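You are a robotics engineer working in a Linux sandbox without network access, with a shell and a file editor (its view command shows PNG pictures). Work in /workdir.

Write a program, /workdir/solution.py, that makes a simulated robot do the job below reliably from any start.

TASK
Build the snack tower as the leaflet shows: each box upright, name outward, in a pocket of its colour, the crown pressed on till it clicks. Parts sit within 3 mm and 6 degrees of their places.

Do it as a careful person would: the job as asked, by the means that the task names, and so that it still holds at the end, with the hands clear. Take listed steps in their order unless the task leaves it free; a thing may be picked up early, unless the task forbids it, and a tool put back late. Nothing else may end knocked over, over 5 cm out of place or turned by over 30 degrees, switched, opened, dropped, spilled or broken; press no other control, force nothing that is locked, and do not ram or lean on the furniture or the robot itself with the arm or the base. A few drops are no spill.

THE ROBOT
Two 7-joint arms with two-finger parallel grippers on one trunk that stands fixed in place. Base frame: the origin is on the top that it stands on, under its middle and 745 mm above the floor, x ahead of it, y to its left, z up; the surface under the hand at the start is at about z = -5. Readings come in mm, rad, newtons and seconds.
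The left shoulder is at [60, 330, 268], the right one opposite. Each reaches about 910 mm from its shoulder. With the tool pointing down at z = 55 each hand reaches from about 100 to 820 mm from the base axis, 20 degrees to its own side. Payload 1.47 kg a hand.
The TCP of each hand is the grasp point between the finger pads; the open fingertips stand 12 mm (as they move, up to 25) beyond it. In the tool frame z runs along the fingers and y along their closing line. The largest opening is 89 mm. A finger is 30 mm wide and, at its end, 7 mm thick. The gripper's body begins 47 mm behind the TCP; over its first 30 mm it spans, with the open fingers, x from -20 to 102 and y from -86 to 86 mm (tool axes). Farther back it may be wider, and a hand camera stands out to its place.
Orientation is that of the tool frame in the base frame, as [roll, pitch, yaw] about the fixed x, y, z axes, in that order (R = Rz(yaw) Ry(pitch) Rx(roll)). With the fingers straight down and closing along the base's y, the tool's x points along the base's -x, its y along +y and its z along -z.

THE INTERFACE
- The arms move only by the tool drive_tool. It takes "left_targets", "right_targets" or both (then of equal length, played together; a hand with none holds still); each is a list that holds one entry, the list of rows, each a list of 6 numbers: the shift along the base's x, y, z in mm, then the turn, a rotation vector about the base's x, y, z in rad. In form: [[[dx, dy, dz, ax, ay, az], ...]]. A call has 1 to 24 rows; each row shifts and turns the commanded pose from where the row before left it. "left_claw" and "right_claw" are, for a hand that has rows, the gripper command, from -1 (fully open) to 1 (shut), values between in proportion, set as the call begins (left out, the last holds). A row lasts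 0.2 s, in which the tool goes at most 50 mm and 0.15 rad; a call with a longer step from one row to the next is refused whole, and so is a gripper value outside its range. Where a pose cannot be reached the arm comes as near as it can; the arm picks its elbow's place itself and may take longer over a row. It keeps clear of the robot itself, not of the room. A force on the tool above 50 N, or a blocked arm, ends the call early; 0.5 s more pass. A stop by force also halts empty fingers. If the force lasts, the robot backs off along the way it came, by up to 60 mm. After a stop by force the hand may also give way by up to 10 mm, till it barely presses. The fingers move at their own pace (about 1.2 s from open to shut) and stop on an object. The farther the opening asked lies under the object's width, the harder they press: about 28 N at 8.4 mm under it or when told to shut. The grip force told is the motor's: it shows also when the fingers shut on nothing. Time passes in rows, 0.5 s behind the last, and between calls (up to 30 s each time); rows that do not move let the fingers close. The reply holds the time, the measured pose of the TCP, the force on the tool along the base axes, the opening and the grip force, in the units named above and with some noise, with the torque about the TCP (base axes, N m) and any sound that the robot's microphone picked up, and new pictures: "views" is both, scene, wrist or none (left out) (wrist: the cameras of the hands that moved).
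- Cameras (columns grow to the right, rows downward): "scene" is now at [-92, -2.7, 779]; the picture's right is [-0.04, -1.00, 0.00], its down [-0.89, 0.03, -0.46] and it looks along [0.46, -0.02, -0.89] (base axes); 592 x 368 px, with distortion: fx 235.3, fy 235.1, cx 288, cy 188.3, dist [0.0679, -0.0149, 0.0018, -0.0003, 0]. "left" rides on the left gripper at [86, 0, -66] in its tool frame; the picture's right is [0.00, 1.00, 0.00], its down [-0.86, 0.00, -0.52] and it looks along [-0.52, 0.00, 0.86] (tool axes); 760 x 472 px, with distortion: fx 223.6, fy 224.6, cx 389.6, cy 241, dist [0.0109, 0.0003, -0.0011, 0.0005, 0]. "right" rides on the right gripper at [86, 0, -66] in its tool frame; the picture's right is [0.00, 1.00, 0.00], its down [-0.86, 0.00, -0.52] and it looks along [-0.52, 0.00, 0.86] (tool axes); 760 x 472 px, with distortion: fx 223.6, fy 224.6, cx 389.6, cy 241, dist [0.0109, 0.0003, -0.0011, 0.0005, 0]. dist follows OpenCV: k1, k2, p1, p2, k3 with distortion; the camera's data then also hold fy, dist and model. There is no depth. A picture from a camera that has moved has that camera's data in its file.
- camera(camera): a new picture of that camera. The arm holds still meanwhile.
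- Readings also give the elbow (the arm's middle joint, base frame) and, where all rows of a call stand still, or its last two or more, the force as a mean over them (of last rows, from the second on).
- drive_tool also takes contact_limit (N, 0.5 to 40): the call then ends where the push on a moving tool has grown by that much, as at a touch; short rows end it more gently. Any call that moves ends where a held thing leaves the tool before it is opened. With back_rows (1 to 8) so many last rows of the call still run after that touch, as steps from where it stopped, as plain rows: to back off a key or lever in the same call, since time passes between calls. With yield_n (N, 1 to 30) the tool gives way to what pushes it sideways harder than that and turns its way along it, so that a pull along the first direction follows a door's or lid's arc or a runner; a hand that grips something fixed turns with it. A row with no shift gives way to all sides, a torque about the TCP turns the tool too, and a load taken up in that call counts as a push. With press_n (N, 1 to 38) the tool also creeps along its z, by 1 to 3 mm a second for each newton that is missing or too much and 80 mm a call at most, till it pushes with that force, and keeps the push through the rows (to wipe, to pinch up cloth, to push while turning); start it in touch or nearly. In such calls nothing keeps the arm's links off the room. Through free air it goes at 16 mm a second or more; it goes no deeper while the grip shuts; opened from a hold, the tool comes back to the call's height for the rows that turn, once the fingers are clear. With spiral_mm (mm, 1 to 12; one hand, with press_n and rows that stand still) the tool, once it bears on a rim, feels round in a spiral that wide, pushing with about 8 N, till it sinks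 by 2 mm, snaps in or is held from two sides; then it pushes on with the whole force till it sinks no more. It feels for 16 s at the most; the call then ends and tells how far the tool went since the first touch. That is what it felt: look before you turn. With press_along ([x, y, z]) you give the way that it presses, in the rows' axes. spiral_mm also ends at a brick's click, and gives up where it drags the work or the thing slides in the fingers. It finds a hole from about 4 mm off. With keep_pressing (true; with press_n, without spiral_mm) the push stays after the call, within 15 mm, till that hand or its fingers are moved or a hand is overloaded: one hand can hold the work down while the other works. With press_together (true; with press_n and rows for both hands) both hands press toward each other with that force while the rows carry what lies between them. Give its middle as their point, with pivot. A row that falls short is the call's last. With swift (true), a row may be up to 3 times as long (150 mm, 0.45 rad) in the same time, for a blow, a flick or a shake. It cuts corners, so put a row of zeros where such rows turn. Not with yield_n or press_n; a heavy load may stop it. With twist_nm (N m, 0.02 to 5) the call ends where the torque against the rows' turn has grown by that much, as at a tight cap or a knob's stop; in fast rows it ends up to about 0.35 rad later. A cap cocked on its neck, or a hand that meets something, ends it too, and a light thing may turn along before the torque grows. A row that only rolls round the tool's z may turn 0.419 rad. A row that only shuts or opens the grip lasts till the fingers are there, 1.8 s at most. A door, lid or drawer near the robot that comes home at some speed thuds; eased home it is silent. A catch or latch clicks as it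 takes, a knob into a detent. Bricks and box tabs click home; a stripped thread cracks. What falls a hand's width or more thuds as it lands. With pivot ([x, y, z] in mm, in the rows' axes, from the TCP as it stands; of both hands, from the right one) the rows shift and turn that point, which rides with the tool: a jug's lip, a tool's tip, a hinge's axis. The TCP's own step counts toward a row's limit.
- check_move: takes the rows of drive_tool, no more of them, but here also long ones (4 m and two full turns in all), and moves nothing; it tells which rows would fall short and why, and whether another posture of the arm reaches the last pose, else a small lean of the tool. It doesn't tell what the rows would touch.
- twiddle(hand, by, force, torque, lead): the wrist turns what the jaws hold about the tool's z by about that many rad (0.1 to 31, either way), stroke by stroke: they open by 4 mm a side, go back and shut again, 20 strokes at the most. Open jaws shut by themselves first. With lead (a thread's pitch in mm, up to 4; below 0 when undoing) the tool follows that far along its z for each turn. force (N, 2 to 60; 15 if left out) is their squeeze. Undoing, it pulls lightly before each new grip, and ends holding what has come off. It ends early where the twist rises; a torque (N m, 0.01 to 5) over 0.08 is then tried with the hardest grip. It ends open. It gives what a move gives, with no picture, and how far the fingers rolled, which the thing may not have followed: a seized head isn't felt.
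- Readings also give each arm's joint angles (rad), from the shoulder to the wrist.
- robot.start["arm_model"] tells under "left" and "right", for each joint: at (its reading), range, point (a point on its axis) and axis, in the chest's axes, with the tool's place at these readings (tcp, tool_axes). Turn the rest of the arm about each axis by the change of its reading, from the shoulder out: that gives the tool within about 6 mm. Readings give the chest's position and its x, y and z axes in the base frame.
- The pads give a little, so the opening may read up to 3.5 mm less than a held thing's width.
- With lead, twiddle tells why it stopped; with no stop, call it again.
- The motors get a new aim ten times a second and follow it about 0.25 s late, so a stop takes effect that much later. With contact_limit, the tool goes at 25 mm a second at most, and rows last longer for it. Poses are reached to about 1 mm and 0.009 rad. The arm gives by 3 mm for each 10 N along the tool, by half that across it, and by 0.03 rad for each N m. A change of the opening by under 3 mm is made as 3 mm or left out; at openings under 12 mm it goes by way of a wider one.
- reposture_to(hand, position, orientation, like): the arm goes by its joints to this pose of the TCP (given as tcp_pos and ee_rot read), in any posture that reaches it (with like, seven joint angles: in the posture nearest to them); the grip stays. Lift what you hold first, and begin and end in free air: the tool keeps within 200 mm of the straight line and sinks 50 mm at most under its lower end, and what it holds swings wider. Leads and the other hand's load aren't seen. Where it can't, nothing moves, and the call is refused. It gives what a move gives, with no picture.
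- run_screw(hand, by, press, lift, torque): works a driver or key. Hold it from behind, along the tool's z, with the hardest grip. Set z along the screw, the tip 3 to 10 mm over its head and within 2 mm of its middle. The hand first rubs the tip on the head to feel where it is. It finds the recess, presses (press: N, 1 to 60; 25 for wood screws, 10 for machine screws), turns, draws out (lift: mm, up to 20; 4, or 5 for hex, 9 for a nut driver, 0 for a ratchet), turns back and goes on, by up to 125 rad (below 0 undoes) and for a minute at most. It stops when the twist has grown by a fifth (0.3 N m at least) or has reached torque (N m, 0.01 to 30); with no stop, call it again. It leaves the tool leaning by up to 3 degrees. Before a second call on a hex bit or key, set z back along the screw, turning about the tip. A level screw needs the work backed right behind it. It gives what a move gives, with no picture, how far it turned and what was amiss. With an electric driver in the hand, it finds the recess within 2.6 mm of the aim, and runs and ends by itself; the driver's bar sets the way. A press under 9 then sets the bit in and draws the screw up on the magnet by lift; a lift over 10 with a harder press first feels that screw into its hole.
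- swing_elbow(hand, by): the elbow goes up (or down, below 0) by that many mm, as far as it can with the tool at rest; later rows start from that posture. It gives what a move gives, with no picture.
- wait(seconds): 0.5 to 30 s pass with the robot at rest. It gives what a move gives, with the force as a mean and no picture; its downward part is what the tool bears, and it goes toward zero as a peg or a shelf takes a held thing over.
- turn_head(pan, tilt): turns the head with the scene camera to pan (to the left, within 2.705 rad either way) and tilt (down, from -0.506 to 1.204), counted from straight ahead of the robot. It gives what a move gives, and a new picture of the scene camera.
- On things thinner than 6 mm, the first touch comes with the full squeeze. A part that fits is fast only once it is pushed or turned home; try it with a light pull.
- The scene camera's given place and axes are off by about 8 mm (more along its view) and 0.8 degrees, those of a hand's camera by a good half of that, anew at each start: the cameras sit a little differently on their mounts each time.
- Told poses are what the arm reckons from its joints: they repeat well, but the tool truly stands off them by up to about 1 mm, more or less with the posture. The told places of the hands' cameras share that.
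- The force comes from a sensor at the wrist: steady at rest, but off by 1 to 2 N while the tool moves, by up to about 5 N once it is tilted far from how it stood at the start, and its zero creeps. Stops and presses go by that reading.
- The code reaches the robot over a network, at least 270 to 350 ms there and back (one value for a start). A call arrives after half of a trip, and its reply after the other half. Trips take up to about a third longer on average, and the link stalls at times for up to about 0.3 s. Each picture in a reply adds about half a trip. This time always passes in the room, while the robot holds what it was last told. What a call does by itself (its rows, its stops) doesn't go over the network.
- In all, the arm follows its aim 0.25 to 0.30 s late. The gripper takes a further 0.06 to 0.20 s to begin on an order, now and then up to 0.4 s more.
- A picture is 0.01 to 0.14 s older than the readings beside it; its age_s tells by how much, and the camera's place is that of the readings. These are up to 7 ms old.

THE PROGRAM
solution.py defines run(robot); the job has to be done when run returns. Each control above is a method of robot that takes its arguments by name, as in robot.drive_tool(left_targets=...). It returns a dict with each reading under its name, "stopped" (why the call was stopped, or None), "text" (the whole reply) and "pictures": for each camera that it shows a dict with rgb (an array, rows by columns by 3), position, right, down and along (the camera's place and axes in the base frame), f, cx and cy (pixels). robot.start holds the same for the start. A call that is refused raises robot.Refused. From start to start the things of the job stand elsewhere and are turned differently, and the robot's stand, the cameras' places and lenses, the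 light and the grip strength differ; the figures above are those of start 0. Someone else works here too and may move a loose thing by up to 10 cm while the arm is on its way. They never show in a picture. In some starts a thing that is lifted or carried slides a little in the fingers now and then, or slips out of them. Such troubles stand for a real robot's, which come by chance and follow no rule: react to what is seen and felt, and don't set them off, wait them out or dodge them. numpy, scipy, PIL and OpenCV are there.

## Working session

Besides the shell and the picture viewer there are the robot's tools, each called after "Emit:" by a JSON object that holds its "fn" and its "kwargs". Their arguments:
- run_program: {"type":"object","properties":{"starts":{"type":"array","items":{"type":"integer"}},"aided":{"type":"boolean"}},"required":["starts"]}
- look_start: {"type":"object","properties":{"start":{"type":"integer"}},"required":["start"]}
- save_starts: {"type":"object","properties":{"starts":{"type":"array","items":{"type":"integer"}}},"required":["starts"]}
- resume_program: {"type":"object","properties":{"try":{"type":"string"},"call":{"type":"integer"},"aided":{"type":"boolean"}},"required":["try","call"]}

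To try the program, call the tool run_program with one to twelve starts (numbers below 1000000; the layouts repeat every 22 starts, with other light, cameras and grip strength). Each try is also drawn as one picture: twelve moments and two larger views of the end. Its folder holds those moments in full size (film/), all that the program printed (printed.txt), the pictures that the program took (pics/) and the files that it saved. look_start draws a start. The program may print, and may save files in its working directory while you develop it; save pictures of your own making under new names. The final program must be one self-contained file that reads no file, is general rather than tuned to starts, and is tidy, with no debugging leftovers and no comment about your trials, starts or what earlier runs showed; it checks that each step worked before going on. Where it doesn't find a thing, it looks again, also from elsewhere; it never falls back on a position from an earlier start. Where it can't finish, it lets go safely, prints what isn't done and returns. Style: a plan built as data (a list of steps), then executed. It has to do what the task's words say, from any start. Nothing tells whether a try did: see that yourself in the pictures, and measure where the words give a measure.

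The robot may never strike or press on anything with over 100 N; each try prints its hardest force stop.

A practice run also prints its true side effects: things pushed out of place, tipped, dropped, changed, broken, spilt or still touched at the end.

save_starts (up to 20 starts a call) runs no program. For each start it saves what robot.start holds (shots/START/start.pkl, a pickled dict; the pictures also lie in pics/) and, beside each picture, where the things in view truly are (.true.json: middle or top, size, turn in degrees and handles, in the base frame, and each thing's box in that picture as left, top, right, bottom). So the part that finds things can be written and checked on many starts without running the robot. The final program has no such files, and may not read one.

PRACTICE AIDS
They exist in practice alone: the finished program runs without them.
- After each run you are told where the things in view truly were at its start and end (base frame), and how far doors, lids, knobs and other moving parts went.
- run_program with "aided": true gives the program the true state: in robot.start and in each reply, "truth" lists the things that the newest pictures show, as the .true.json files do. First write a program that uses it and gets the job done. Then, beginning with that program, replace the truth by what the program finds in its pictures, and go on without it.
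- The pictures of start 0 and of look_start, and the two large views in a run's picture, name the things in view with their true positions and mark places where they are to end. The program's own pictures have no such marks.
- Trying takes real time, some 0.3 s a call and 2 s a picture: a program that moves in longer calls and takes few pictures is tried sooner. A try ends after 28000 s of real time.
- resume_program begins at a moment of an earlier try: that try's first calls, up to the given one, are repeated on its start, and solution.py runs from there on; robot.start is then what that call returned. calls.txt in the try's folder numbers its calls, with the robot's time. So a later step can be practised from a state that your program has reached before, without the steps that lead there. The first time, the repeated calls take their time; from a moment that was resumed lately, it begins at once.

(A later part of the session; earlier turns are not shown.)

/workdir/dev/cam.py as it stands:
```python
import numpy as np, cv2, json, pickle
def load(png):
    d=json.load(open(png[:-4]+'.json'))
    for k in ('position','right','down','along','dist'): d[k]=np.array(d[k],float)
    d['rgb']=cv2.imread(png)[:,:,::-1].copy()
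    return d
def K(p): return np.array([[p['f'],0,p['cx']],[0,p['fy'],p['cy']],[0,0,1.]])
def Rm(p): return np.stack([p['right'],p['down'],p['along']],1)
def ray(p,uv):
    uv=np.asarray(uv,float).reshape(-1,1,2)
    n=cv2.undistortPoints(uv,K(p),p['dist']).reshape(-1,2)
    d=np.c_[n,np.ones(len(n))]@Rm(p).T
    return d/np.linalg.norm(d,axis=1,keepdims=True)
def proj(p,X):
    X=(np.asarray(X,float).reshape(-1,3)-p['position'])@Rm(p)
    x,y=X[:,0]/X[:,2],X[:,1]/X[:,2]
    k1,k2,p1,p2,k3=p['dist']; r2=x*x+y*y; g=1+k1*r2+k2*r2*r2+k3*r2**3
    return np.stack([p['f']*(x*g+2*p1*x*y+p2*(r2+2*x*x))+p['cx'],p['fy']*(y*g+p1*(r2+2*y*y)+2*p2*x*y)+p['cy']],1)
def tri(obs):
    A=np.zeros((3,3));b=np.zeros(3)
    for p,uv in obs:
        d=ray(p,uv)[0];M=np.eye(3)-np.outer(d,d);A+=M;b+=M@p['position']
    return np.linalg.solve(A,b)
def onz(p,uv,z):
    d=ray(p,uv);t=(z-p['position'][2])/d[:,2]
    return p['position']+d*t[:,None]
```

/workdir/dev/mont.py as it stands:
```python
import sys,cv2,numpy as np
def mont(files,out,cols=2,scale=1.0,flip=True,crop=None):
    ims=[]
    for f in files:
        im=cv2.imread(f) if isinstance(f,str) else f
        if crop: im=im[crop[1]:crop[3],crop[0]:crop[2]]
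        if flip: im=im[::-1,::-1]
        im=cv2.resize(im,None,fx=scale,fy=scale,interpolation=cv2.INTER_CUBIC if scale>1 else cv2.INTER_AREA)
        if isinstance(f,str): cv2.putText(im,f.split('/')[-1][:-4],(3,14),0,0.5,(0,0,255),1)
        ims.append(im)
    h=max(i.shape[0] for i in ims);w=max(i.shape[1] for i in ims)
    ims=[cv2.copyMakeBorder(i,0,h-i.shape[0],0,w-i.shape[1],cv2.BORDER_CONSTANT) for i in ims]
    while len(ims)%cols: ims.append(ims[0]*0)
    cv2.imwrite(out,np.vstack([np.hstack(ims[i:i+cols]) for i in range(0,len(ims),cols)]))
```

Emit:
{"fn": "run_program", "kwargs": {"starts": [0]}}

```text
start 0: the program ran to its end; ended at 115 s after 69 calls; force stops 0; side effects: none; picture: runs/005_start0/film.png
truly, at the start (base frame, mm): tower base middle [293.0, 7.0, 10.0], turned -77.0 degrees; tower drum middle [428.0, 194.0, 43.0], turned 77.0 degrees; upper tier middle [506.0, -117.0, 36.0], turned -77.0 degrees; wafer snack box middle [213.0, 163.0, 33.0], turned -170.0 degrees; cracker snack box middle [269.0, 173.0, 33.0], turned 111.0 degrees; wafer snack box middle [126.0, 27.0, 33.0], turned -55.0 degrees; cracker snack box middle [169.0, 228.0, 33.0], turned 25.0 degrees; wafer snack box middle [179.0, 298.0, 33.0], turned -112.0 degrees; cracker snack box middle [369.0, 402.0, 33.0], turned 99.0 degrees; wafer snack box middle [459.0, 1.0, 33.0], turned -64.0 degrees; cracker snack box middle [110.0, 81.0, 33.0], turned 32.0 degrees; coconut snack box middle [69.0, 198.0, 26.0], turned -138.0 degrees; coconut snack box middle [253.0, 347.0, 26.0], turned -79.0 degrees; coconut snack box middle [424.0, 342.0, 26.0], turned -135.0 degrees; coconut snack box middle [256.0, 233.0, 26.0], turned 179.0 degrees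; large ribbon hoop middle [336.0, -205.0, 14.0], turned -77.0 degrees
truly, at the end (base frame, mm): tower base middle [293.0, 7.0, 10.0], turned -77.0 degrees; tower drum middle [428.0, 194.0, 43.0], turned 77.0 degrees; upper tier middle [506.0, -117.0, 36.0], turned -77.0 degrees; wafer snack box middle [213.0, 163.0, 33.0], turned -170.0 degrees; cracker snack box middle [269.0, 173.0, 33.0], turned 111.0 degrees; wafer snack box middle [126.0, 27.0, 33.0], turned -55.0 degrees; cracker snack box middle [169.0, 228.0, 33.0], turned 25.0 degrees; wafer snack box middle [179.0, 298.0, 33.0], turned -112.0 degrees; cracker snack box middle [369.0, 402.0, 33.0], turned 99.0 degrees; wafer snack box middle [459.0, 1.0, 33.0], turned -64.0 degrees; cracker snack box middle [110.0, 81.0, 33.0], turned 32.0 degrees; coconut snack box middle [69.0, 198.0, 26.0], turned -138.0 degrees; coconut snack box middle [253.0, 347.0, 26.0], turned -79.0 degrees; coconut snack box middle [424.0, 342.0, 26.0], turned -135.0 degrees; coconut snack box middle [256.0, 233.0, 26.0], turned 179.0 degrees; large ribbon hoop middle [336.0, -205.0, 14.0], turned -77.0 degrees
 -0.6 -0.3] rot [-0.17 -0.23  0.  ] t 75.3 F [0.1, 0.3, -0.2] gap 88.8 q [1.105, 0.696, -0.429, 1.478, 0.316, 1.031, -3.063]
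left at [501.  -98.3 105. ] err [-1.  -0.6  0.5] rot [-0.1  -0.18 -0.09] t 79.2 F [-0.1, 0.1, -0.1] gap 88.8 q [1.306, 0.737, -0.709, 1.532, 0.524, 1.065, -1.627]
left at [ 487.3 -102.   105. ] err [-0.  -0.7  0.1] rot [-0.08  0.05 -0.02] t 83.2 F [0.2, 0.3, 0.0] gap 88.8 q [1.489, 0.843, -0.962, 1.546, 0.74, 1.147, -0.154]
left at [ 491.  -115.7  105. ] err [-0.4 -0.5  0.5] rot [-0.16 -0.28 -0.13] t 87.2 F [0.3, 0.0, 0.0] gap 88.8 q [1.564, 1.019, -1.166, 1.464, 0.955, 1.285, 1.349]
left at [ 336. -205.  150.] err [0.  0.2 1.1] rot [-0.06 -0.33  0.22] t 89.5 F [0.1, 0.0, 0.0] gap 88.8 q [1.927, 0.935, -1.243, 1.518, 0.897, 1.337, 1.649]
left at [ 326.6 -208.4   70. ] err [-0.9 -0.7  0. ] rot [-0.14  0.13  0.11] t 91.7 F [-0.2, 0.1, 0.0] gap 88.8 q [1.888, 0.972, -1.073, 1.59, 0.92, 1.155, 0.948]
left at [ 332.6 -195.6   70. ] err [-0.9  0.2  0.7] rot [ 0.14 -0.05 -0.02] t 95.7 F [-0.1, 0.2, 0.1] gap 88.8 q [1.772, 0.801, -0.86, 1.658, 0.691, 1.018, -0.543]
left at [ 345.4 -201.6   70. ] err [-0.4 -0.2  0.2] rot [0.02 0.01 0.2 ] t 99.8 F [-0.1, 0.1, 0.1] gap 88.8 q [1.525, 0.707, -0.559, 1.62, 0.44, 0.942, -1.977]
left at [ 270. -215.   60.] err [-1.2 -0.3  0. ] rot [0.02 0.01 0.2 ] t 101.8 F [-0.3, 0.1, 0.0] gap 88.8 q [1.686, 0.668, -0.572, 1.724, 0.45, 0.881, -1.868]
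left at [ 270. -215.   60.] err [-1.1 -0.1  0.1] rot [-0.03  0.02 -0.08] t 105.0 F [-0.1, 0.3, 0.2] gap 88.8 q [1.504, 0.611, -0.351, 1.737, 0.267, 0.84, -2.806]
left at [ 210. -274.   55.] err [-1.  -0.6  0.2] rot [-0.03  0.02 -0.03] t 107.0 F [0.3, 0.1, 0.1] gap 88.8 q [1.592, 0.742, -0.337, 1.529, 0.284, 0.918, -2.676]
left at [ 210. -274.   55.] err [ 0.  -0.1  0.1] rot [-8.000e-02 -5.000e-02 -6.399e+01] t 109.5 F [-0.4, 0.4, 0.0] gap 88.8 q [1.676, 0.766, -0.452, 1.527, 0.387, 0.935, -2.11]
left at [ 210. -274.   55.] err [ 0.  -0.2  0.1] rot [-8.000e-02 -2.700e-01 -1.541e+02] t 111.0 F [-0.2, 0.4, 0.1] gap 88.8 q [1.676, 0.766, -0.452, 1.527, 0.387, 0.935, -2.112]
left at [ 210. -274.   55.] err [ 0.  -0.2  0.1] rot [-8.000e-02  2.500e-01  1.359e+02] t 112.6 F [-0.3, 0.4, 0.2] gap 88.8 q [1.676, 0.766, -0.452, 1.527, 0.387, 0.935, -2.112]
left at [ 250. -200.  200.] err [-1.1  0.6 -0.8] rot [-8.000e-02  2.500e-01  1.359e+02] t 114.8 F [-0.2, 0.1, -0.4] gap 88.8 q [1.714, 0.379, -0.571, 1.698, 0.227, 1.127, -2.136]
{'stopped': None, 'text': 'taken', 'taken': ''}
```

```bash
cd /workdir/dev; python3 -c "
from cam import *
from mont import mont
log=pickle.load(open('../runs/005_start0/log.pkl','rb'))
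print([(i,l['tag']) for i,l in enumerate(log)])
def crop(i,X,r,s):
    p=log[i]['pic'];u,v=proj(p,X)[0].astype(int)
    im=cv2.getRectSubPix(p['rgb'][:,:,::-1].copy(),(2*r+1,2*r+1),(float(u),float(v)))
    im=cv2.resize(im[::-1,::-1],(s,s),interpolation=cv2.INTER_CUBIC);cv2.putText(im,str(i),(3,20),0,0.7,(0,0,255),2);return im
S=450
mont([crop(0,[428,194,80],75,S),crop(1,[428,194,85],40,S),crop(3,[347,275,50],80,S),crop(4,[347,275,50],80,S),
crop(5,[347,275,50],80,S),crop(6,[347,275,50],80,S),crop(7,[347,275,50],80,S),crop(8,[347,275,50],100,S),
crop(13,[293,7,15],30,S),crop(15,[235,-5,15],90,S),crop(18,[506,-117,65],45,S),crop(19,[506,-117,30],110,S),
crop(25,[250,-225,15],70,S),crop(26,[250,-225,15],70,S),crop(27,[205,-284,15],50,S),crop(28,[205,-284,15],50,S)],'/tmp/a.png',cols=4,flip=False)
"
```

```text
[(0, 'drum'), (1, 'drum'), (2, 'drum'), (3, 'topper'), (4, 'topper'), (5, 'topper'), (6, 'topper'), (7, 'topper'), (8, 'topper'), (9, 'base'), (10, 'base'), (11, 'base'), (12, 'base'), (13, 'base'), (14, 'base'), (15, 'base'), (16, 'base'), (17, 'base'), (18, 'tier'), (19, 'tier'), (20, 'tier'), (21, 'tier'), (22, 'hoop'), (23, 'hoop'), (24, 'hoop'), (25, 'bow'), (26, 'bow'), (27, 'crown'), (28, 'crown'), (29, 'crown'), (30, 'crown')]
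```

View /tmp/a.png

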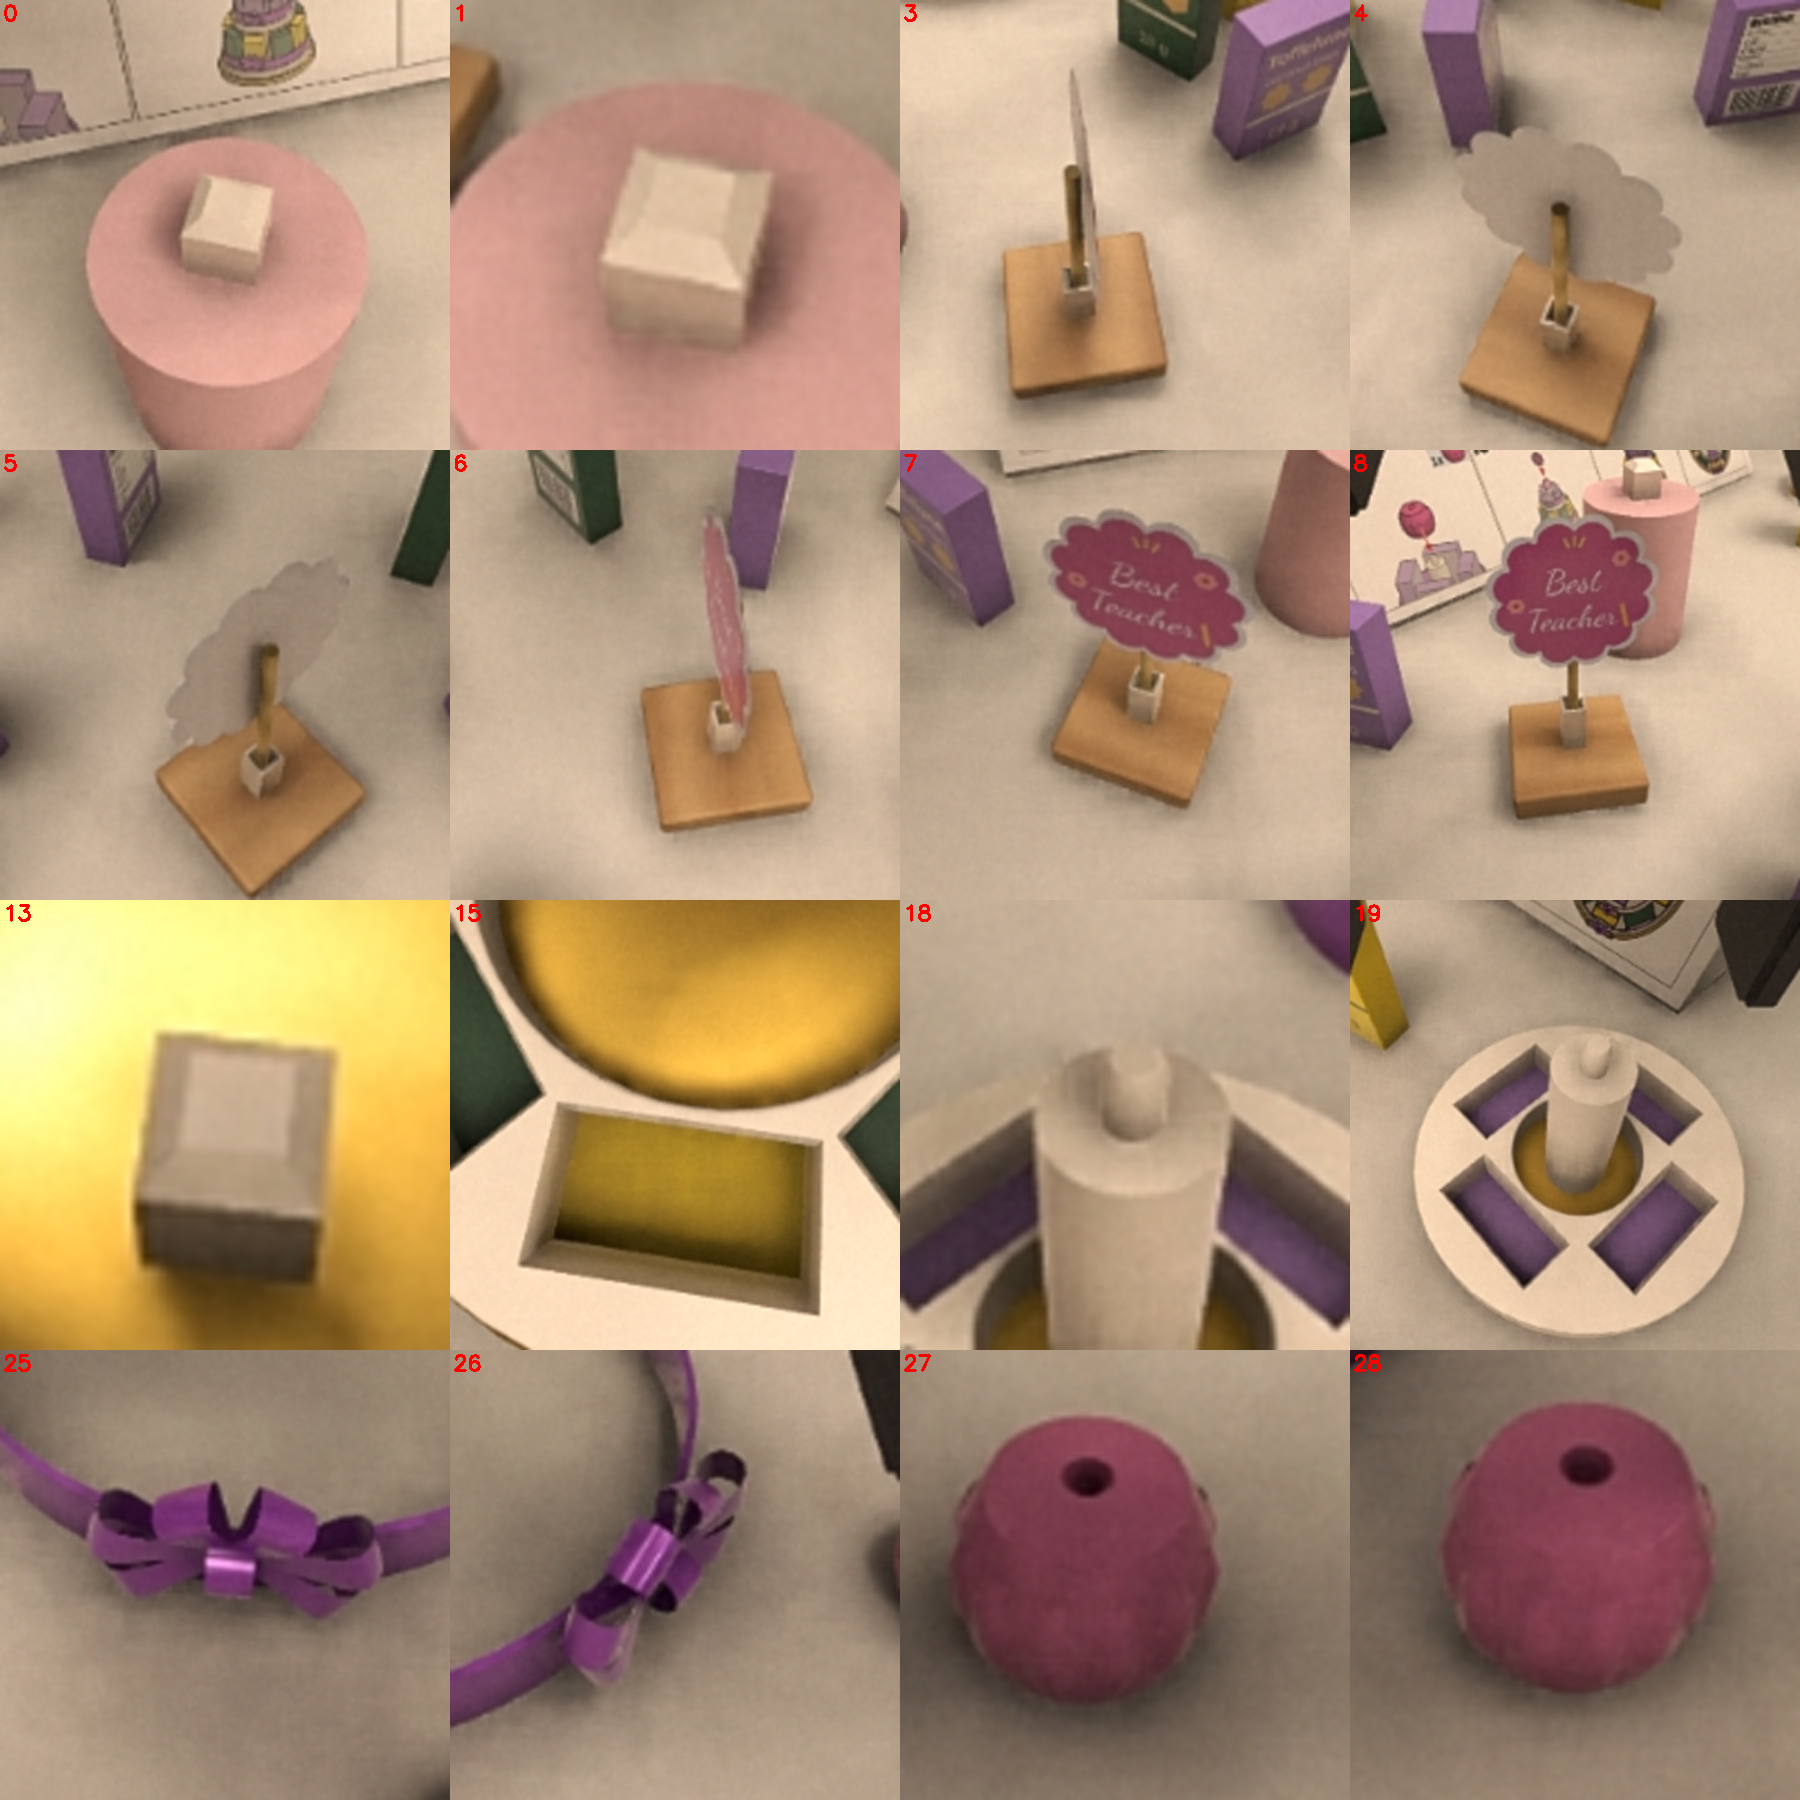

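```bash
cd /workdir/dev; cat > meas.py <<'EOF'
from cam import *
from mont import mont
from scipy.spatial.transform import Rotation as Ro
from scipy.optimize import least_squares
np.set_printoptions(suppress=True,precision=2,linewidth=150)
def corr(p,c):
    q=dict(p);R=Rm(p);U,_,V=np.linalg.svd(R);R=U@V
    q['position']=p['position']+R@c[:3];R=R@Ro.from_rotvec(np.array(c[3:6])/100).as_matrix()
    q['right'],q['down'],q['along']=R.T
    if len(c)>6: q['f']=p['f']*(1+c[6]/100);q['fy']=p['fy']*(1+c[6]/100);q['cx']=p['cx']+c[7];q['cy']=p['cy']+c[8]
    return q
def seg(a,b,n=8):
    a,b=np.array(a,float),np.array(b,float);t=np.linspace(.15,.85,n)[:,None]
    return a+(b-a)*t,np.tile((b-a)/np.linalg.norm(b-a),(n,1))
def circ(r,z,n=60):
    a=np.arange(n)*2*np.pi/n
    return np.c_[r*np.cos(a),r*np.sin(a),0*a+z],np.c_[-np.sin(a),np.cos(a),0*a]
def rect(cx,a,b,z,ang=0,n=6):
    R=Ro.from_euler('z',ang,degrees=True).as_matrix()
    c=np.array([[cx-a,-b,z],[cx+a,-b,z],[cx+a,b,z],[cx-a,b,z]])@R.T
    return cat([seg(c[i],c[(i+1)%4],n) for i in range(4)])
def cat(l): return tuple(np.concatenate(x) for x in zip(*l))
def place(PT,pose):
    R=Ro.from_euler('z',pose[3],degrees=True).as_matrix()
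    return PT[0]@R.T+pose[:3],PT[1]@R.T
def search(p,P,T,w,sign=0):
    uv=proj(p,P);t=proj(p,P+T*.1)-uv;t/=np.linalg.norm(t,axis=1,keepdims=True);n=np.c_[-t[:,1],t[:,0]]
    s=np.arange(-w-1,w+1.01,.25)
    m=(uv[:,None]+s[None,:,None]*n[:,None]).astype(np.float32)
    im=p.setdefault('im',cv2.GaussianBlur(p['rgb'].astype(np.float32),(0,0),.6))
    pr=cv2.remap(im,m,None,cv2.INTER_CUBIC)
    g=pr[:,4:]-pr[:,:-4];s=s[2:-2]
    g=np.linalg.norm(g,axis=2) if sign==0 else sign*g.sum(2)/1.7
    k=g[:,1:-1].argmax(1)+1;i=np.arange(len(k));a,b,c=g[i,k-1],g[i,k],g[i,k+1]
    off=s[k]+.25*np.clip((a-c)/(2*(a-2*b+c)-1e-9),-1,1)
    ok=(b>8)&(b>=a)&(b>=c)&(uv[:,0]>5)&(uv[:,0]<755)&(uv[:,1]>5)&(uv[:,1]<430)&~((uv[:,1]>280)&(pr.max(2).min(1)<55))
    return uv+off[:,None]*n,n,ok
def fit(views,model,x0,c0,freec=True,ws=(8,4,2,1.5,1.5),sign=0,freex=None):
    x=np.array(x0,float);c=np.array(c0,float);fx=np.arange(len(x)) if freex is None else np.array(freex)
    for w in ws:
        obs=[search(corr(v,c),*model(x,corr(v,c)),w,sign) for v in views]
        def un(z):
            xx=x.copy();xx[fx]=z[:len(fx)];return xx,(z[len(fx):] if freec else c)
        def res(z):
            xx,cc=un(z);o=[]
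            for v,(m,n,ok) in zip(views,obs):
                q=corr(v,cc);o.append((((proj(q,model(xx,q)[0])-m)*n).sum(1))[ok])
            return np.concatenate(o+[0.01*(xx-x0)])
        r=least_squares(res,np.r_[x[fx],c] if freec else x[fx],loss='cauchy',f_scale=w/5)
        x,c=un(r.x)
    print('x',x,'c',c,'n',len(r.fun),'mad',np.median(abs(r.fun)).round(3))
    return x,c
def draw(v,P,r=None,S=600):
    uv=proj(v,P);ctr=(uv.max(0)+uv.min(0))/2;r=r or (uv.max(0)-uv.min(0)).max()/2+10;k=S/(2*r)
    M=np.array([[-k,0,S/2+k*ctr[0]],[0,-k,S/2+k*ctr[1]]])
    im=cv2.warpAffine(v['rgb'][:,:,::-1].copy(),M,(S,S),flags=cv2.INTER_CUBIC)
    for q in uv@M[:,:2].T+M[:,2]: cv2.circle(im,(int(round(q[0])),int(round(q[1]))),1,(255,255,0),-1)
    return im
def ortho(v,o,ex,ey,w,h,k):
    U,V=np.meshgrid((np.arange(int(w*k))-w*k/2)/k,(h*k-np.arange(int(h*k)))/k)
    X=np.array(o)+U[...,None]*np.array(ex)+V[...,None]*np.array(ey)
    return cv2.remap(v['rgb'][:,:,::-1].copy(),proj(v,X).reshape(*U.shape,2).astype(np.float32),None,cv2.INTER_CUBIC)
EOF
cat > m1.py <<'EOF'
from meas import *
log=pickle.load(open('../runs/005_start0/log.pkl','rb'));V=[l['pic'] for l in log]
def base(x,v): return place(cat([rect(x[4],x[5],x[6],0,45*k) for k in range(8)]+[circ(x[7],0)]),x)
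x,c=fit(V[9:18],base,[293,7,25.5,-77,69,11,23,55],np.zeros(6),sign=1,ws=(10,8,6,4,2,1.5,1.5))
fit(V[9:18],base,x,np.r_[c,0,0,0],sign=1,ws=(2,1.5))
for i in range(9,18): fit([V[i]],base,x,c,False,ws=(2,1.5),sign=1,freex=range(4))
def tier(x,v): return place(cat([rect(x[4],x[5],x[6],0,90*k) for k in range(4)]+[circ(x[7],0)]),x)
xt,_=fit(V[18:22],tier,[506,-117,17,-77,36,11,23,22],c,False,sign=1)
pickle.dump((x,xt,c),open('c0.pkl','wb'))
mont([draw(corr(V[i],c),base(x,0)[0]) for i in (9,16)]+[draw(corr(V[19],c),tier(xt,0)[0])],'/tmp/a.png',3,flip=False)
for l in log[:3]:
    R=Ro.from_euler('xyz',l['rot']).as_matrix();print(R.T@(l['pic']['position']-l['pos']),(R.T@Rm(l['pic'])).round(4).tolist())
EOF
python3 m1.py
```

```text
x [294.01   7.09  24.97 -76.76  67.98  10.39  22.38  55.38] c [ 0.92 -0.06  1.85 -1.38  0.29 -0.49] n 2204 mad 0.201
x [294.01   7.1   24.98 -76.78  67.96  10.37  22.38  55.37] c [ 0.94 -0.03  1.79 -1.54  0.14 -0.46  0.02 -0.34  0.43] n 2204 mad 0.197
x [293.81   7.15  24.6  -76.74  67.98  10.39  22.38  55.38] c [ 0.92 -0.06  1.85 -1.38  0.29 -0.49] n 260 mad 0.11
x [293.96   7.06  25.03 -76.76  67.98  10.39  22.38  55.38] c [ 0.92 -0.06  1.85 -1.38  0.29 -0.49] n 260 mad 0.151
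x [293.82   7.12  25.13 -76.76  67.98  10.39  22.38  55.38] c [ 0.92 -0.06  1.85 -1.38  0.29 -0.49] n 260 mad 0.118
x [293.99   7.12  25.13 -76.78  67.98  10.39  22.38  55.38] c [ 0.92 -0.06  1.85 -1.38  0.29 -0.49] n 260 mad 0.132
x [294.09   7.07  24.84 -76.79  67.98  10.39  22.38  55.38] c [ 0.92 -0.06  1.85 -1.38  0.29 -0.49] n 249 mad 0.143
x [294.04   7.11  25.06 -76.75  67.98  10.39  22.38  55.38] c [ 0.92 -0.06  1.85 -1.38  0.29 -0.49] n 252 mad 0.15
x [294.25   7.03  24.98 -76.73  67.98  10.39  22.38  55.38] c [ 0.92 -0.06  1.85 -1.38  0.29 -0.49] n 254 mad 0.174
x [294.04   7.14  24.89 -76.71  67.98  10.39  22.38  55.38] c [ 0.92 -0.06  1.85 -1.38  0.29 -0.49] n 218 mad 0.18
x [293.99   7.1   24.81 -76.75  67.98  10.39  22.38  55.38] c [ 0.92 -0.06  1.85 -1.38  0.29 -0.49] n 258 mad 0.092
x [ 506.76 -117.38   14.41  -77.28   36.92   10.37   22.28   24.65] c [ 0.92 -0.06  1.85 -1.38  0.29 -0.49] n 543 mad 0.163
[ 86.8    0.31 -65.6 ] [[0.0001, -0.8559, -0.5172], [1.0, 0.0002, -0.0001], [0.0002, -0.5172, 0.8559]]
[ 86.64   0.47 -65.95] [[-0.0011, -0.8566, -0.516], [1.0, -0.0003, -0.0016], [0.0012, -0.516, 0.8566]]
[ 86.97   0.37 -66.07] [[-0.0004, -0.8561, -0.5168], [1.0, -0.0004, -0.0003], [-0.0, -0.5168, 0.8561]]
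```

View /tmp/a.png

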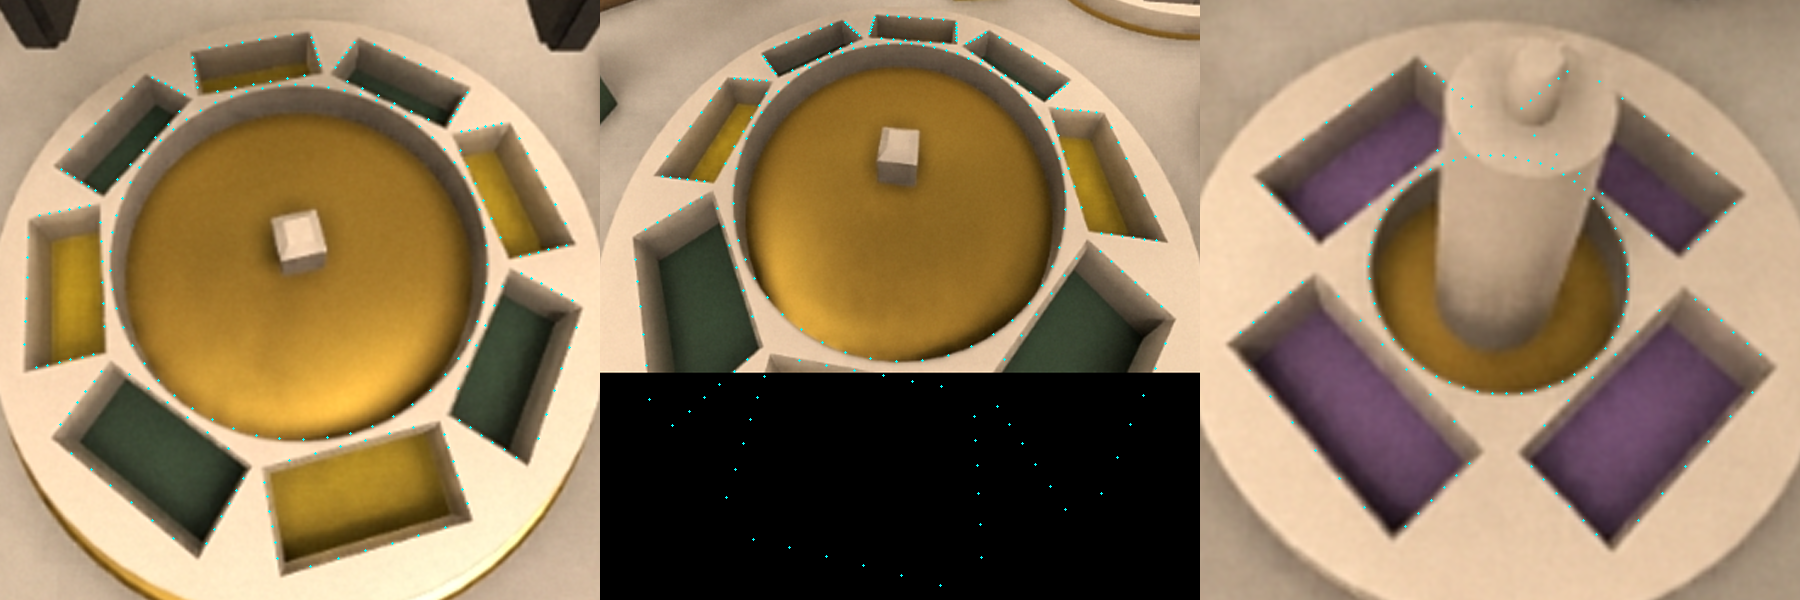

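```bash
cd /workdir/dev; cat > m2.py <<'EOF'
from meas import *
log=pickle.load(open('../runs/005_start0/log.pkl','rb'));V=[l['pic'] for l in log]
xb,xt,c=pickle.load(open('c0.pkl','rb'))
ims=[]
def far(PT,x,v,s=1,th=0.2):
    P,T=PT;d=v['position'][:2]-np.round(x[:2],-1);d/=np.linalg.norm(d);n=np.c_[T[:,1],-T[:,0]]
    k=np.sort(np.argsort(s*n@d)[:int(len(P)*.35)]);return P[k],T[k]
def go(name,ids,model,x0,**k):
    print(name,end=' ');x,_=fit([V[i] for i in ids],model,x0,c,False,**k);v=corr(V[ids[0]],c);ims.append(draw(v,model(x,v)[0],S=400));return x
cm=lambda x,v: place(circ(x[3],0),[*x[:3],0])
xd=go('drumtop',[0,1,2],cm,[428,194,76,28])
go('drumpeg',[0,1,2],lambda x,v:place(rect(0,x[4],x[4],0),x),[xd[0],xd[1],87,77,6],ws=(3,2,1.5,1.5))
go('basepeg',[13,14,15,9],lambda x,v:place(rect(0,x[4],x[4],0),x),[*xb[:2],22,xb[3],6],ws=(3,2,1.5,1.5))
go('baseouter',[9,10,11,12],cm,[*xb[:3],89],ws=(4,2,1.5))
go('basefloor',[16,9,10,11,12],lambda x,v:far(cm(x,v),x,v),[*xb[:2],10,55.4],freex=[2],ws=(3,2,1.5))
go('tierouter',[19,20,21,18],cm,[*xt[:3],58],ws=(4,2,1.5))
go('posttop',[19,20,21,18],cm,[*xt[:2],62,12],ws=(4,2,1.5))
go('hoop out',[22,23,24],lambda x,v:far(cm(x,v),x,v),[342,-203.5,14,85],ws=(6,3,1.5))
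go('hoop foot in',[22,23,24],lambda x,v:far(cm(x,v),x,v),[342,-203.5,-5,82],ws=(6,3,1.5))
xc=go('crown hole',[27,28,24,25],cm,[207,-281,27,3],ws=(6,4,2,1.5))
go('crown top',[27,28,24,25],cm,[*xc[:2],24,12.5],ws=(2,1.5,1.5))
mont(ims,'/tmp/a.png',4,flip=False)
EOF
python3 m2.py | sed 's/ c \[.*\] n/ n/'
```

```text
drumtop x [428.2  194.75  73.65  28.05] n 175 mad 0.206
drumpeg x [428.14 194.61  86.9   76.4    7.01] n 77 mad 0.233
basepeg x [294.13   7.13  22.32 -76.72   7.03] n 98 mad 0.151
baseouter x [293.85   7.03  24.85  88.43] n 236 mad 0.185
basefloor x [294.01   7.09   8.89  55.4 ] n 97 mad 0.173
tierouter x [ 506.77 -117.37   13.91   60.71] n 237 mad 0.145
posttop x [ 506.72 -117.35   67.06   12.03] n 202 mad 0.17
hoop out x [ 342.47 -204.15   14.65   82.15] n 54 mad 0.151
hoop foot in x [ 342.79 -204.     -4.48   82.87] n 30 mad 0.174
crown hole x [ 209.18 -281.89   24.1     6.6 ] n 35 mad 0.481
crown top x [ 207.93 -280.72   25.8    12.31] n 45 mad 0.235
```

View /tmp/a.png

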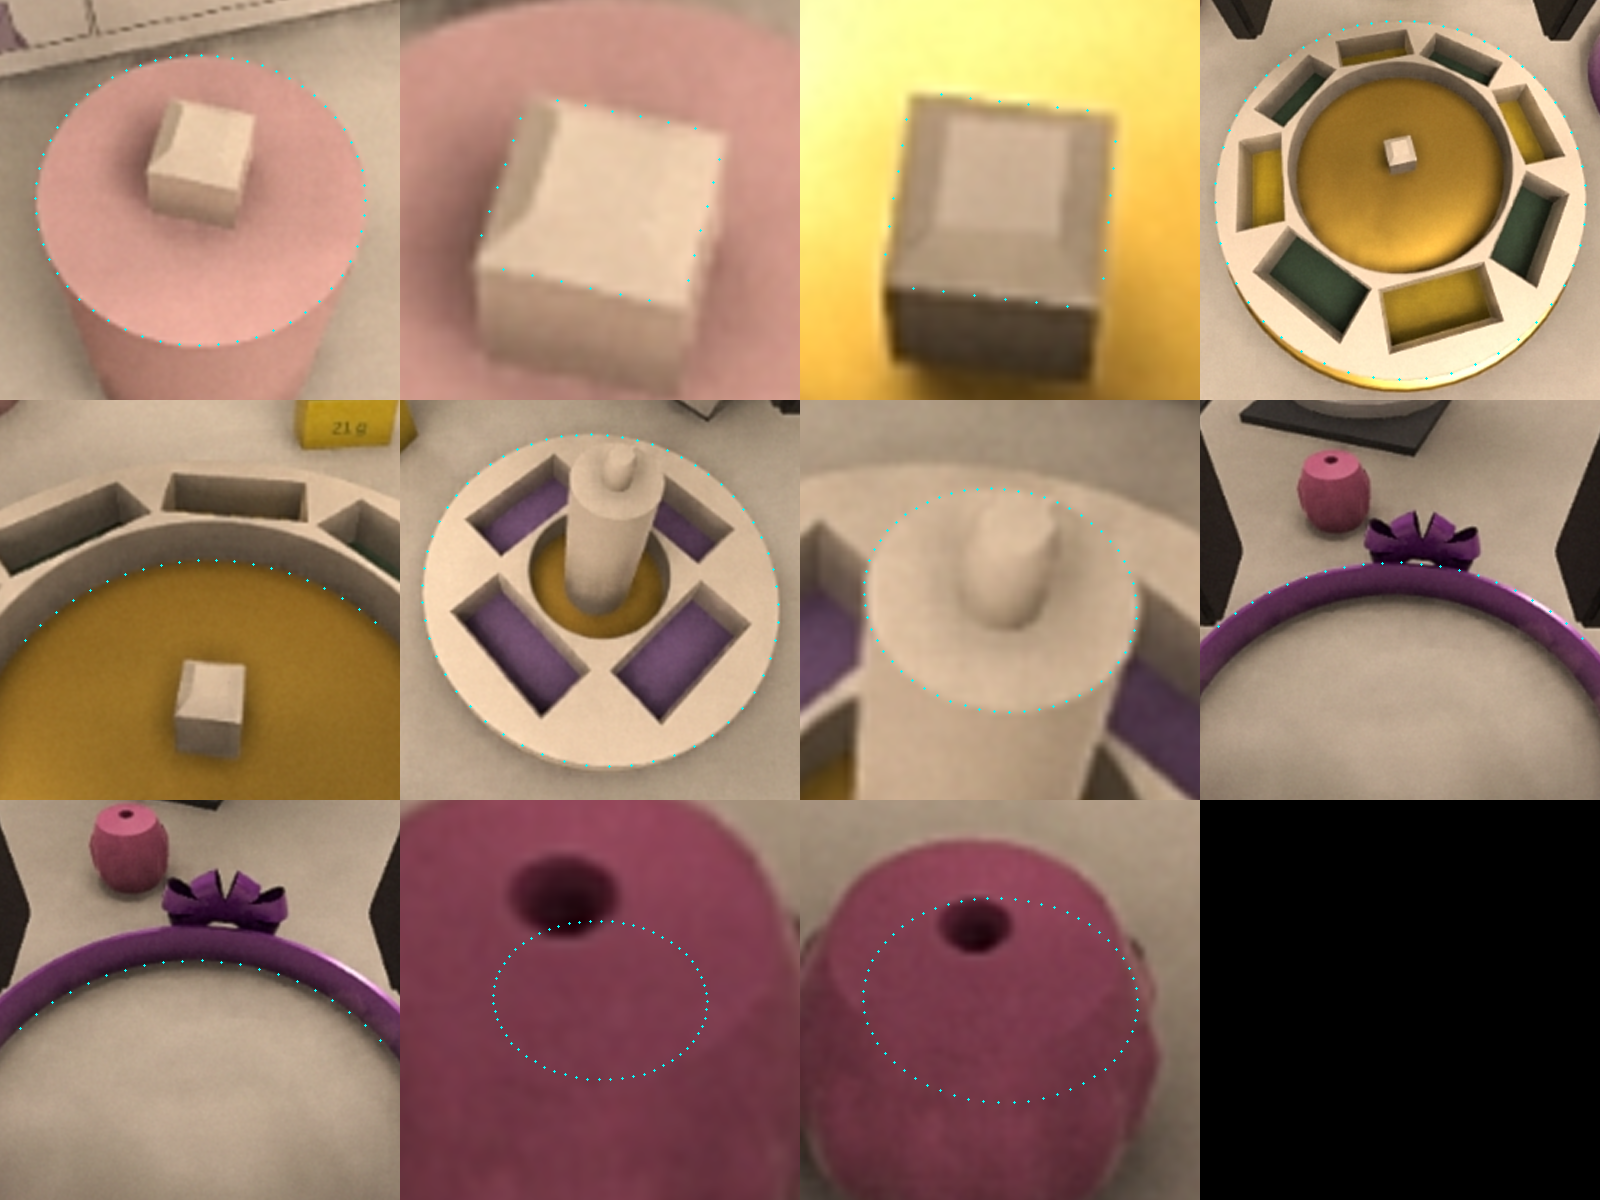

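```bash
cd /workdir/dev; cat > m3.py <<'EOF'
from meas import *
log=pickle.load(open('../runs/005_start0/log.pkl','rb'))
xb,xt,c=pickle.load(open('c0.pkl','rb'));V0=[l['pic'] for l in log];V=[corr(l['pic'],c) for l in log]
obs=[]
for i in (22,27,28):
    u,v=proj(V[i],[207,-283,32])[0].astype(int);g=cv2.GaussianBlur(V[i]['rgb'][:,:,0].astype(np.float32),(0,0),1.5)[v-10:v+11,u-10:u+11]
    k=np.unravel_index(g.argmin(),g.shape);obs.append((V[i],(u-10+k[1],v-10+k[0])))
h=tri(obs);print(h)
cm=lambda x,v: place(circ(x[3],0),[*x[:3],0])
xc,_=fit([V0[i] for i in (22,27,28)],cm,[*h,3],c,False,ws=(2,1.5,1.5))
fit([V0[i] for i in (22,27,28)],cm,[*xc[:3],13],c,False,ws=(3,1.5,1.5))
def grid(im,k,w,h,z0=0):
    im=im.copy()
    for z in range(0,int(h),10):
        y=int((h-z)*k);cv2.line(im,(0,y),(im.shape[1],y),(255,255,0),1);cv2.putText(im,str(z+z0),(0,y-2),0,.5,(0,0,255),1)
    for x in range(-int(w/2)//10*10,int(w/2)+1,10):
        u=int((x+w/2)*k);cv2.line(im,(u,0),(u,im.shape[0]),(255,255,0),1)
    return im
ims=[]
def side(i,o,w,h,k,ang=None,z0=0):
    d=np.array(o[:2])-V[i]['position'][:2];d/=np.linalg.norm(d)
    if ang is not None:d=np.array([np.cos(np.radians(ang)),np.sin(np.radians(ang))])
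    ims.append(grid(ortho(V[i],[*o[:2],-5+z0],[d[1],-d[0],0],[0,0,1],w,h,k),k,w,h,z0))
xk,_=fit(V0[3:9],lambda x,v:place(rect(0,x[4],x[4],0),x),[345,277,7,-22,24],c,False,ws=(8,5,3,1.5))
xs,_=fit(V0[3:9],lambda x,v:place(rect(0,x[4],x[4],0),x),[*xk[:2],24,xk[3],4],c,False,ws=(2,1.5,1))
side(8,xk,70,120,7,xk[3]);side(4,xk,70,120,7,xk[3]+180);side(3,xk,70,120,7,xk[3]+270);side(22,xc,50,60,9.8)
mont(ims,'/tmp/a.png',4,flip=False)
EOF
python3 m3.py | sed 's/ c \[.*\] n/ n/'
```

```text
[ 208.27 -280.47   33.04]
x [ 216.1  -285.04   25.63    3.23] n 102 mad 0.077
x [ 216.14 -285.01   23.51   13.98] n 142 mad 0.164
x [336.01 279.42   5.51 -24.85  24.84] n 65 mad 0.508
x [335.57 276.29  19.76 -19.57   3.44] n 34 mad 0.111
```

View /tmp/a.png

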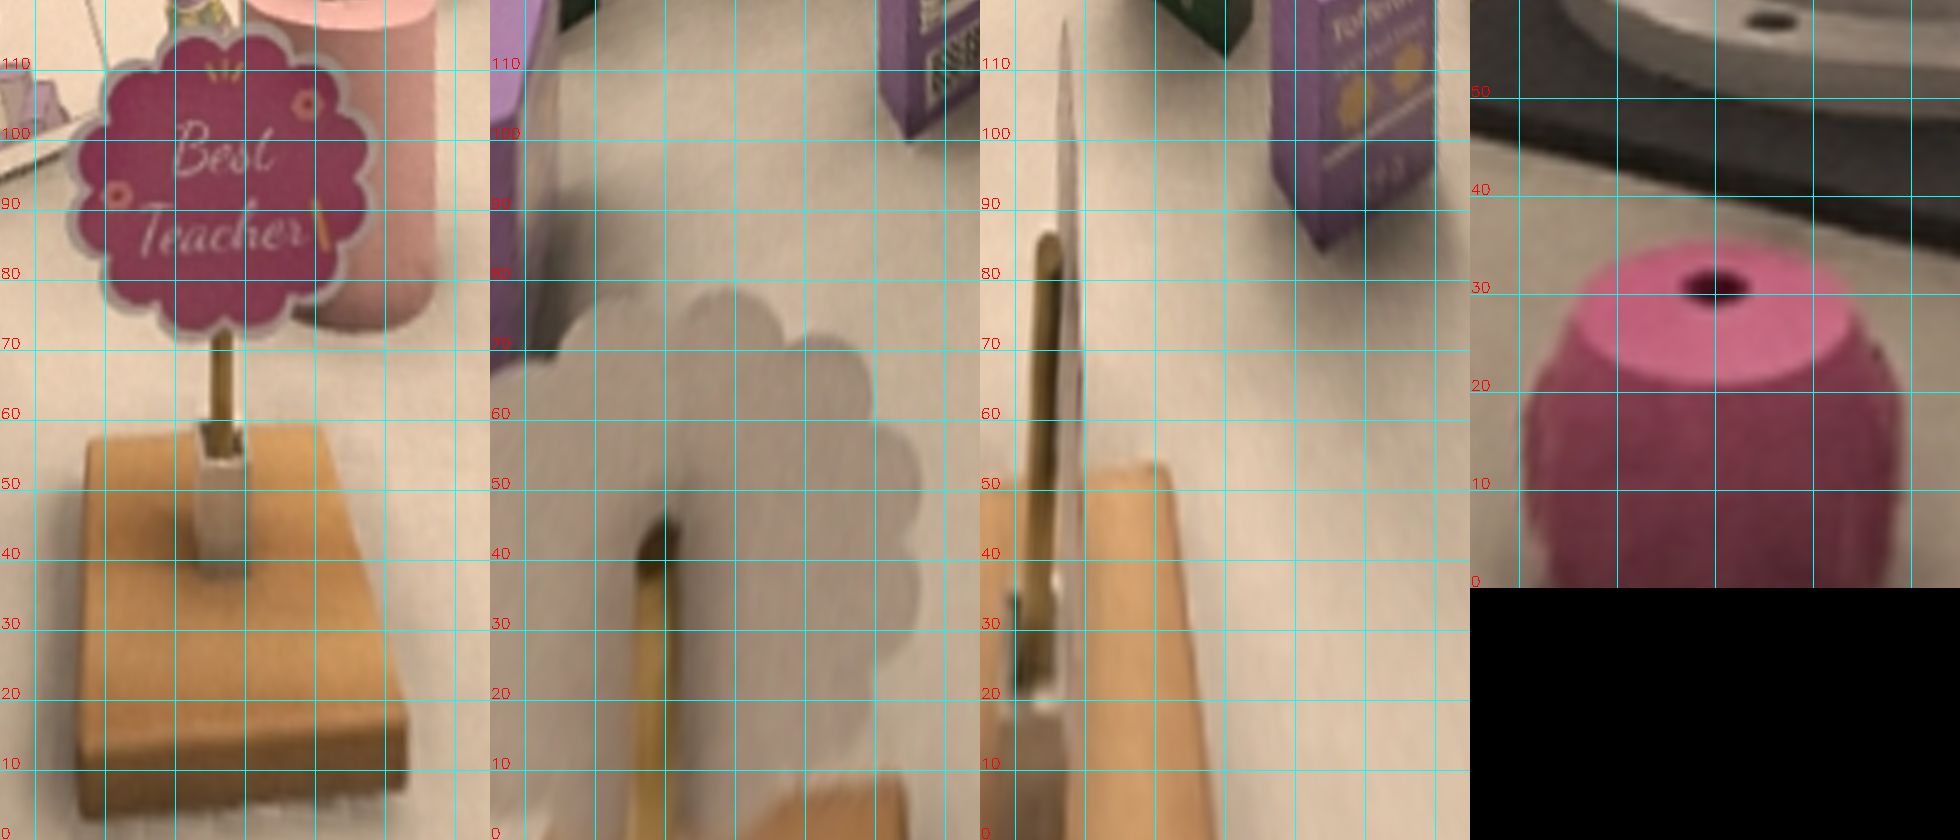

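```bash
cd /workdir/dev; sed -i '/^xk,_=fit/,$d' m3.py; cat >> m3.py <<'EOF'
def back(i,x,y,r=80):
    u,v=proj(V0[i],[347,275,50])[0].astype(int);k=(2*r+1)/450
    return V[i],(u+r-((x+.5)*k-.5),v+r-((y+.5)*k-.5))
s=tri([back(3,177,276),back(4,210,320),back(5,262,312),back(6,274,262),back(7,246,230),back(8,223,252,100)]);print('sleeve',s)
print('sticktop',tri([back(3,172,172),back(4,211,209),back(5,270,200)]))
xk,_=fit(V0[3:9],lambda x,v:place(rect(0,x[4],x[4],0),x),[*s[:2],5,-22,22],c,False,ws=(6,5,3,1.5))
xs,_=fit(V0[3:9],lambda x,v:place(rect(0,x[4],x[4],0),x),[*s,xk[3],3.5],c,False,ws=(1.5,1.5,1))
side(8,xk,70,120,7,xk[3]);side(4,xk,70,120,7,xk[3]+180);side(3,xk,70,120,7,xk[3]+270);side(6,xk,70,120,7,xk[3]+90)
mont(ims,'/tmp/a.png',4,flip=False)
EOF
python3 m3.py | sed 's/ c \[.*\] n/ n/'
```

```text
[ 208.27 -280.47   33.04]
x [ 216.1  -285.04   25.63    3.23] n 102 mad 0.077
x [ 216.14 -285.01   23.51   13.98] n 142 mad 0.164
sleeve [361.89 269.19  26.02]
sticktop [359.5  270.72  81.65]
x [361.16 269.38   6.45 -20.45  24.68] n 141 mad 0.322
x [361.41 269.33  26.72 -18.55   3.22] n 129 mad 0.18
```

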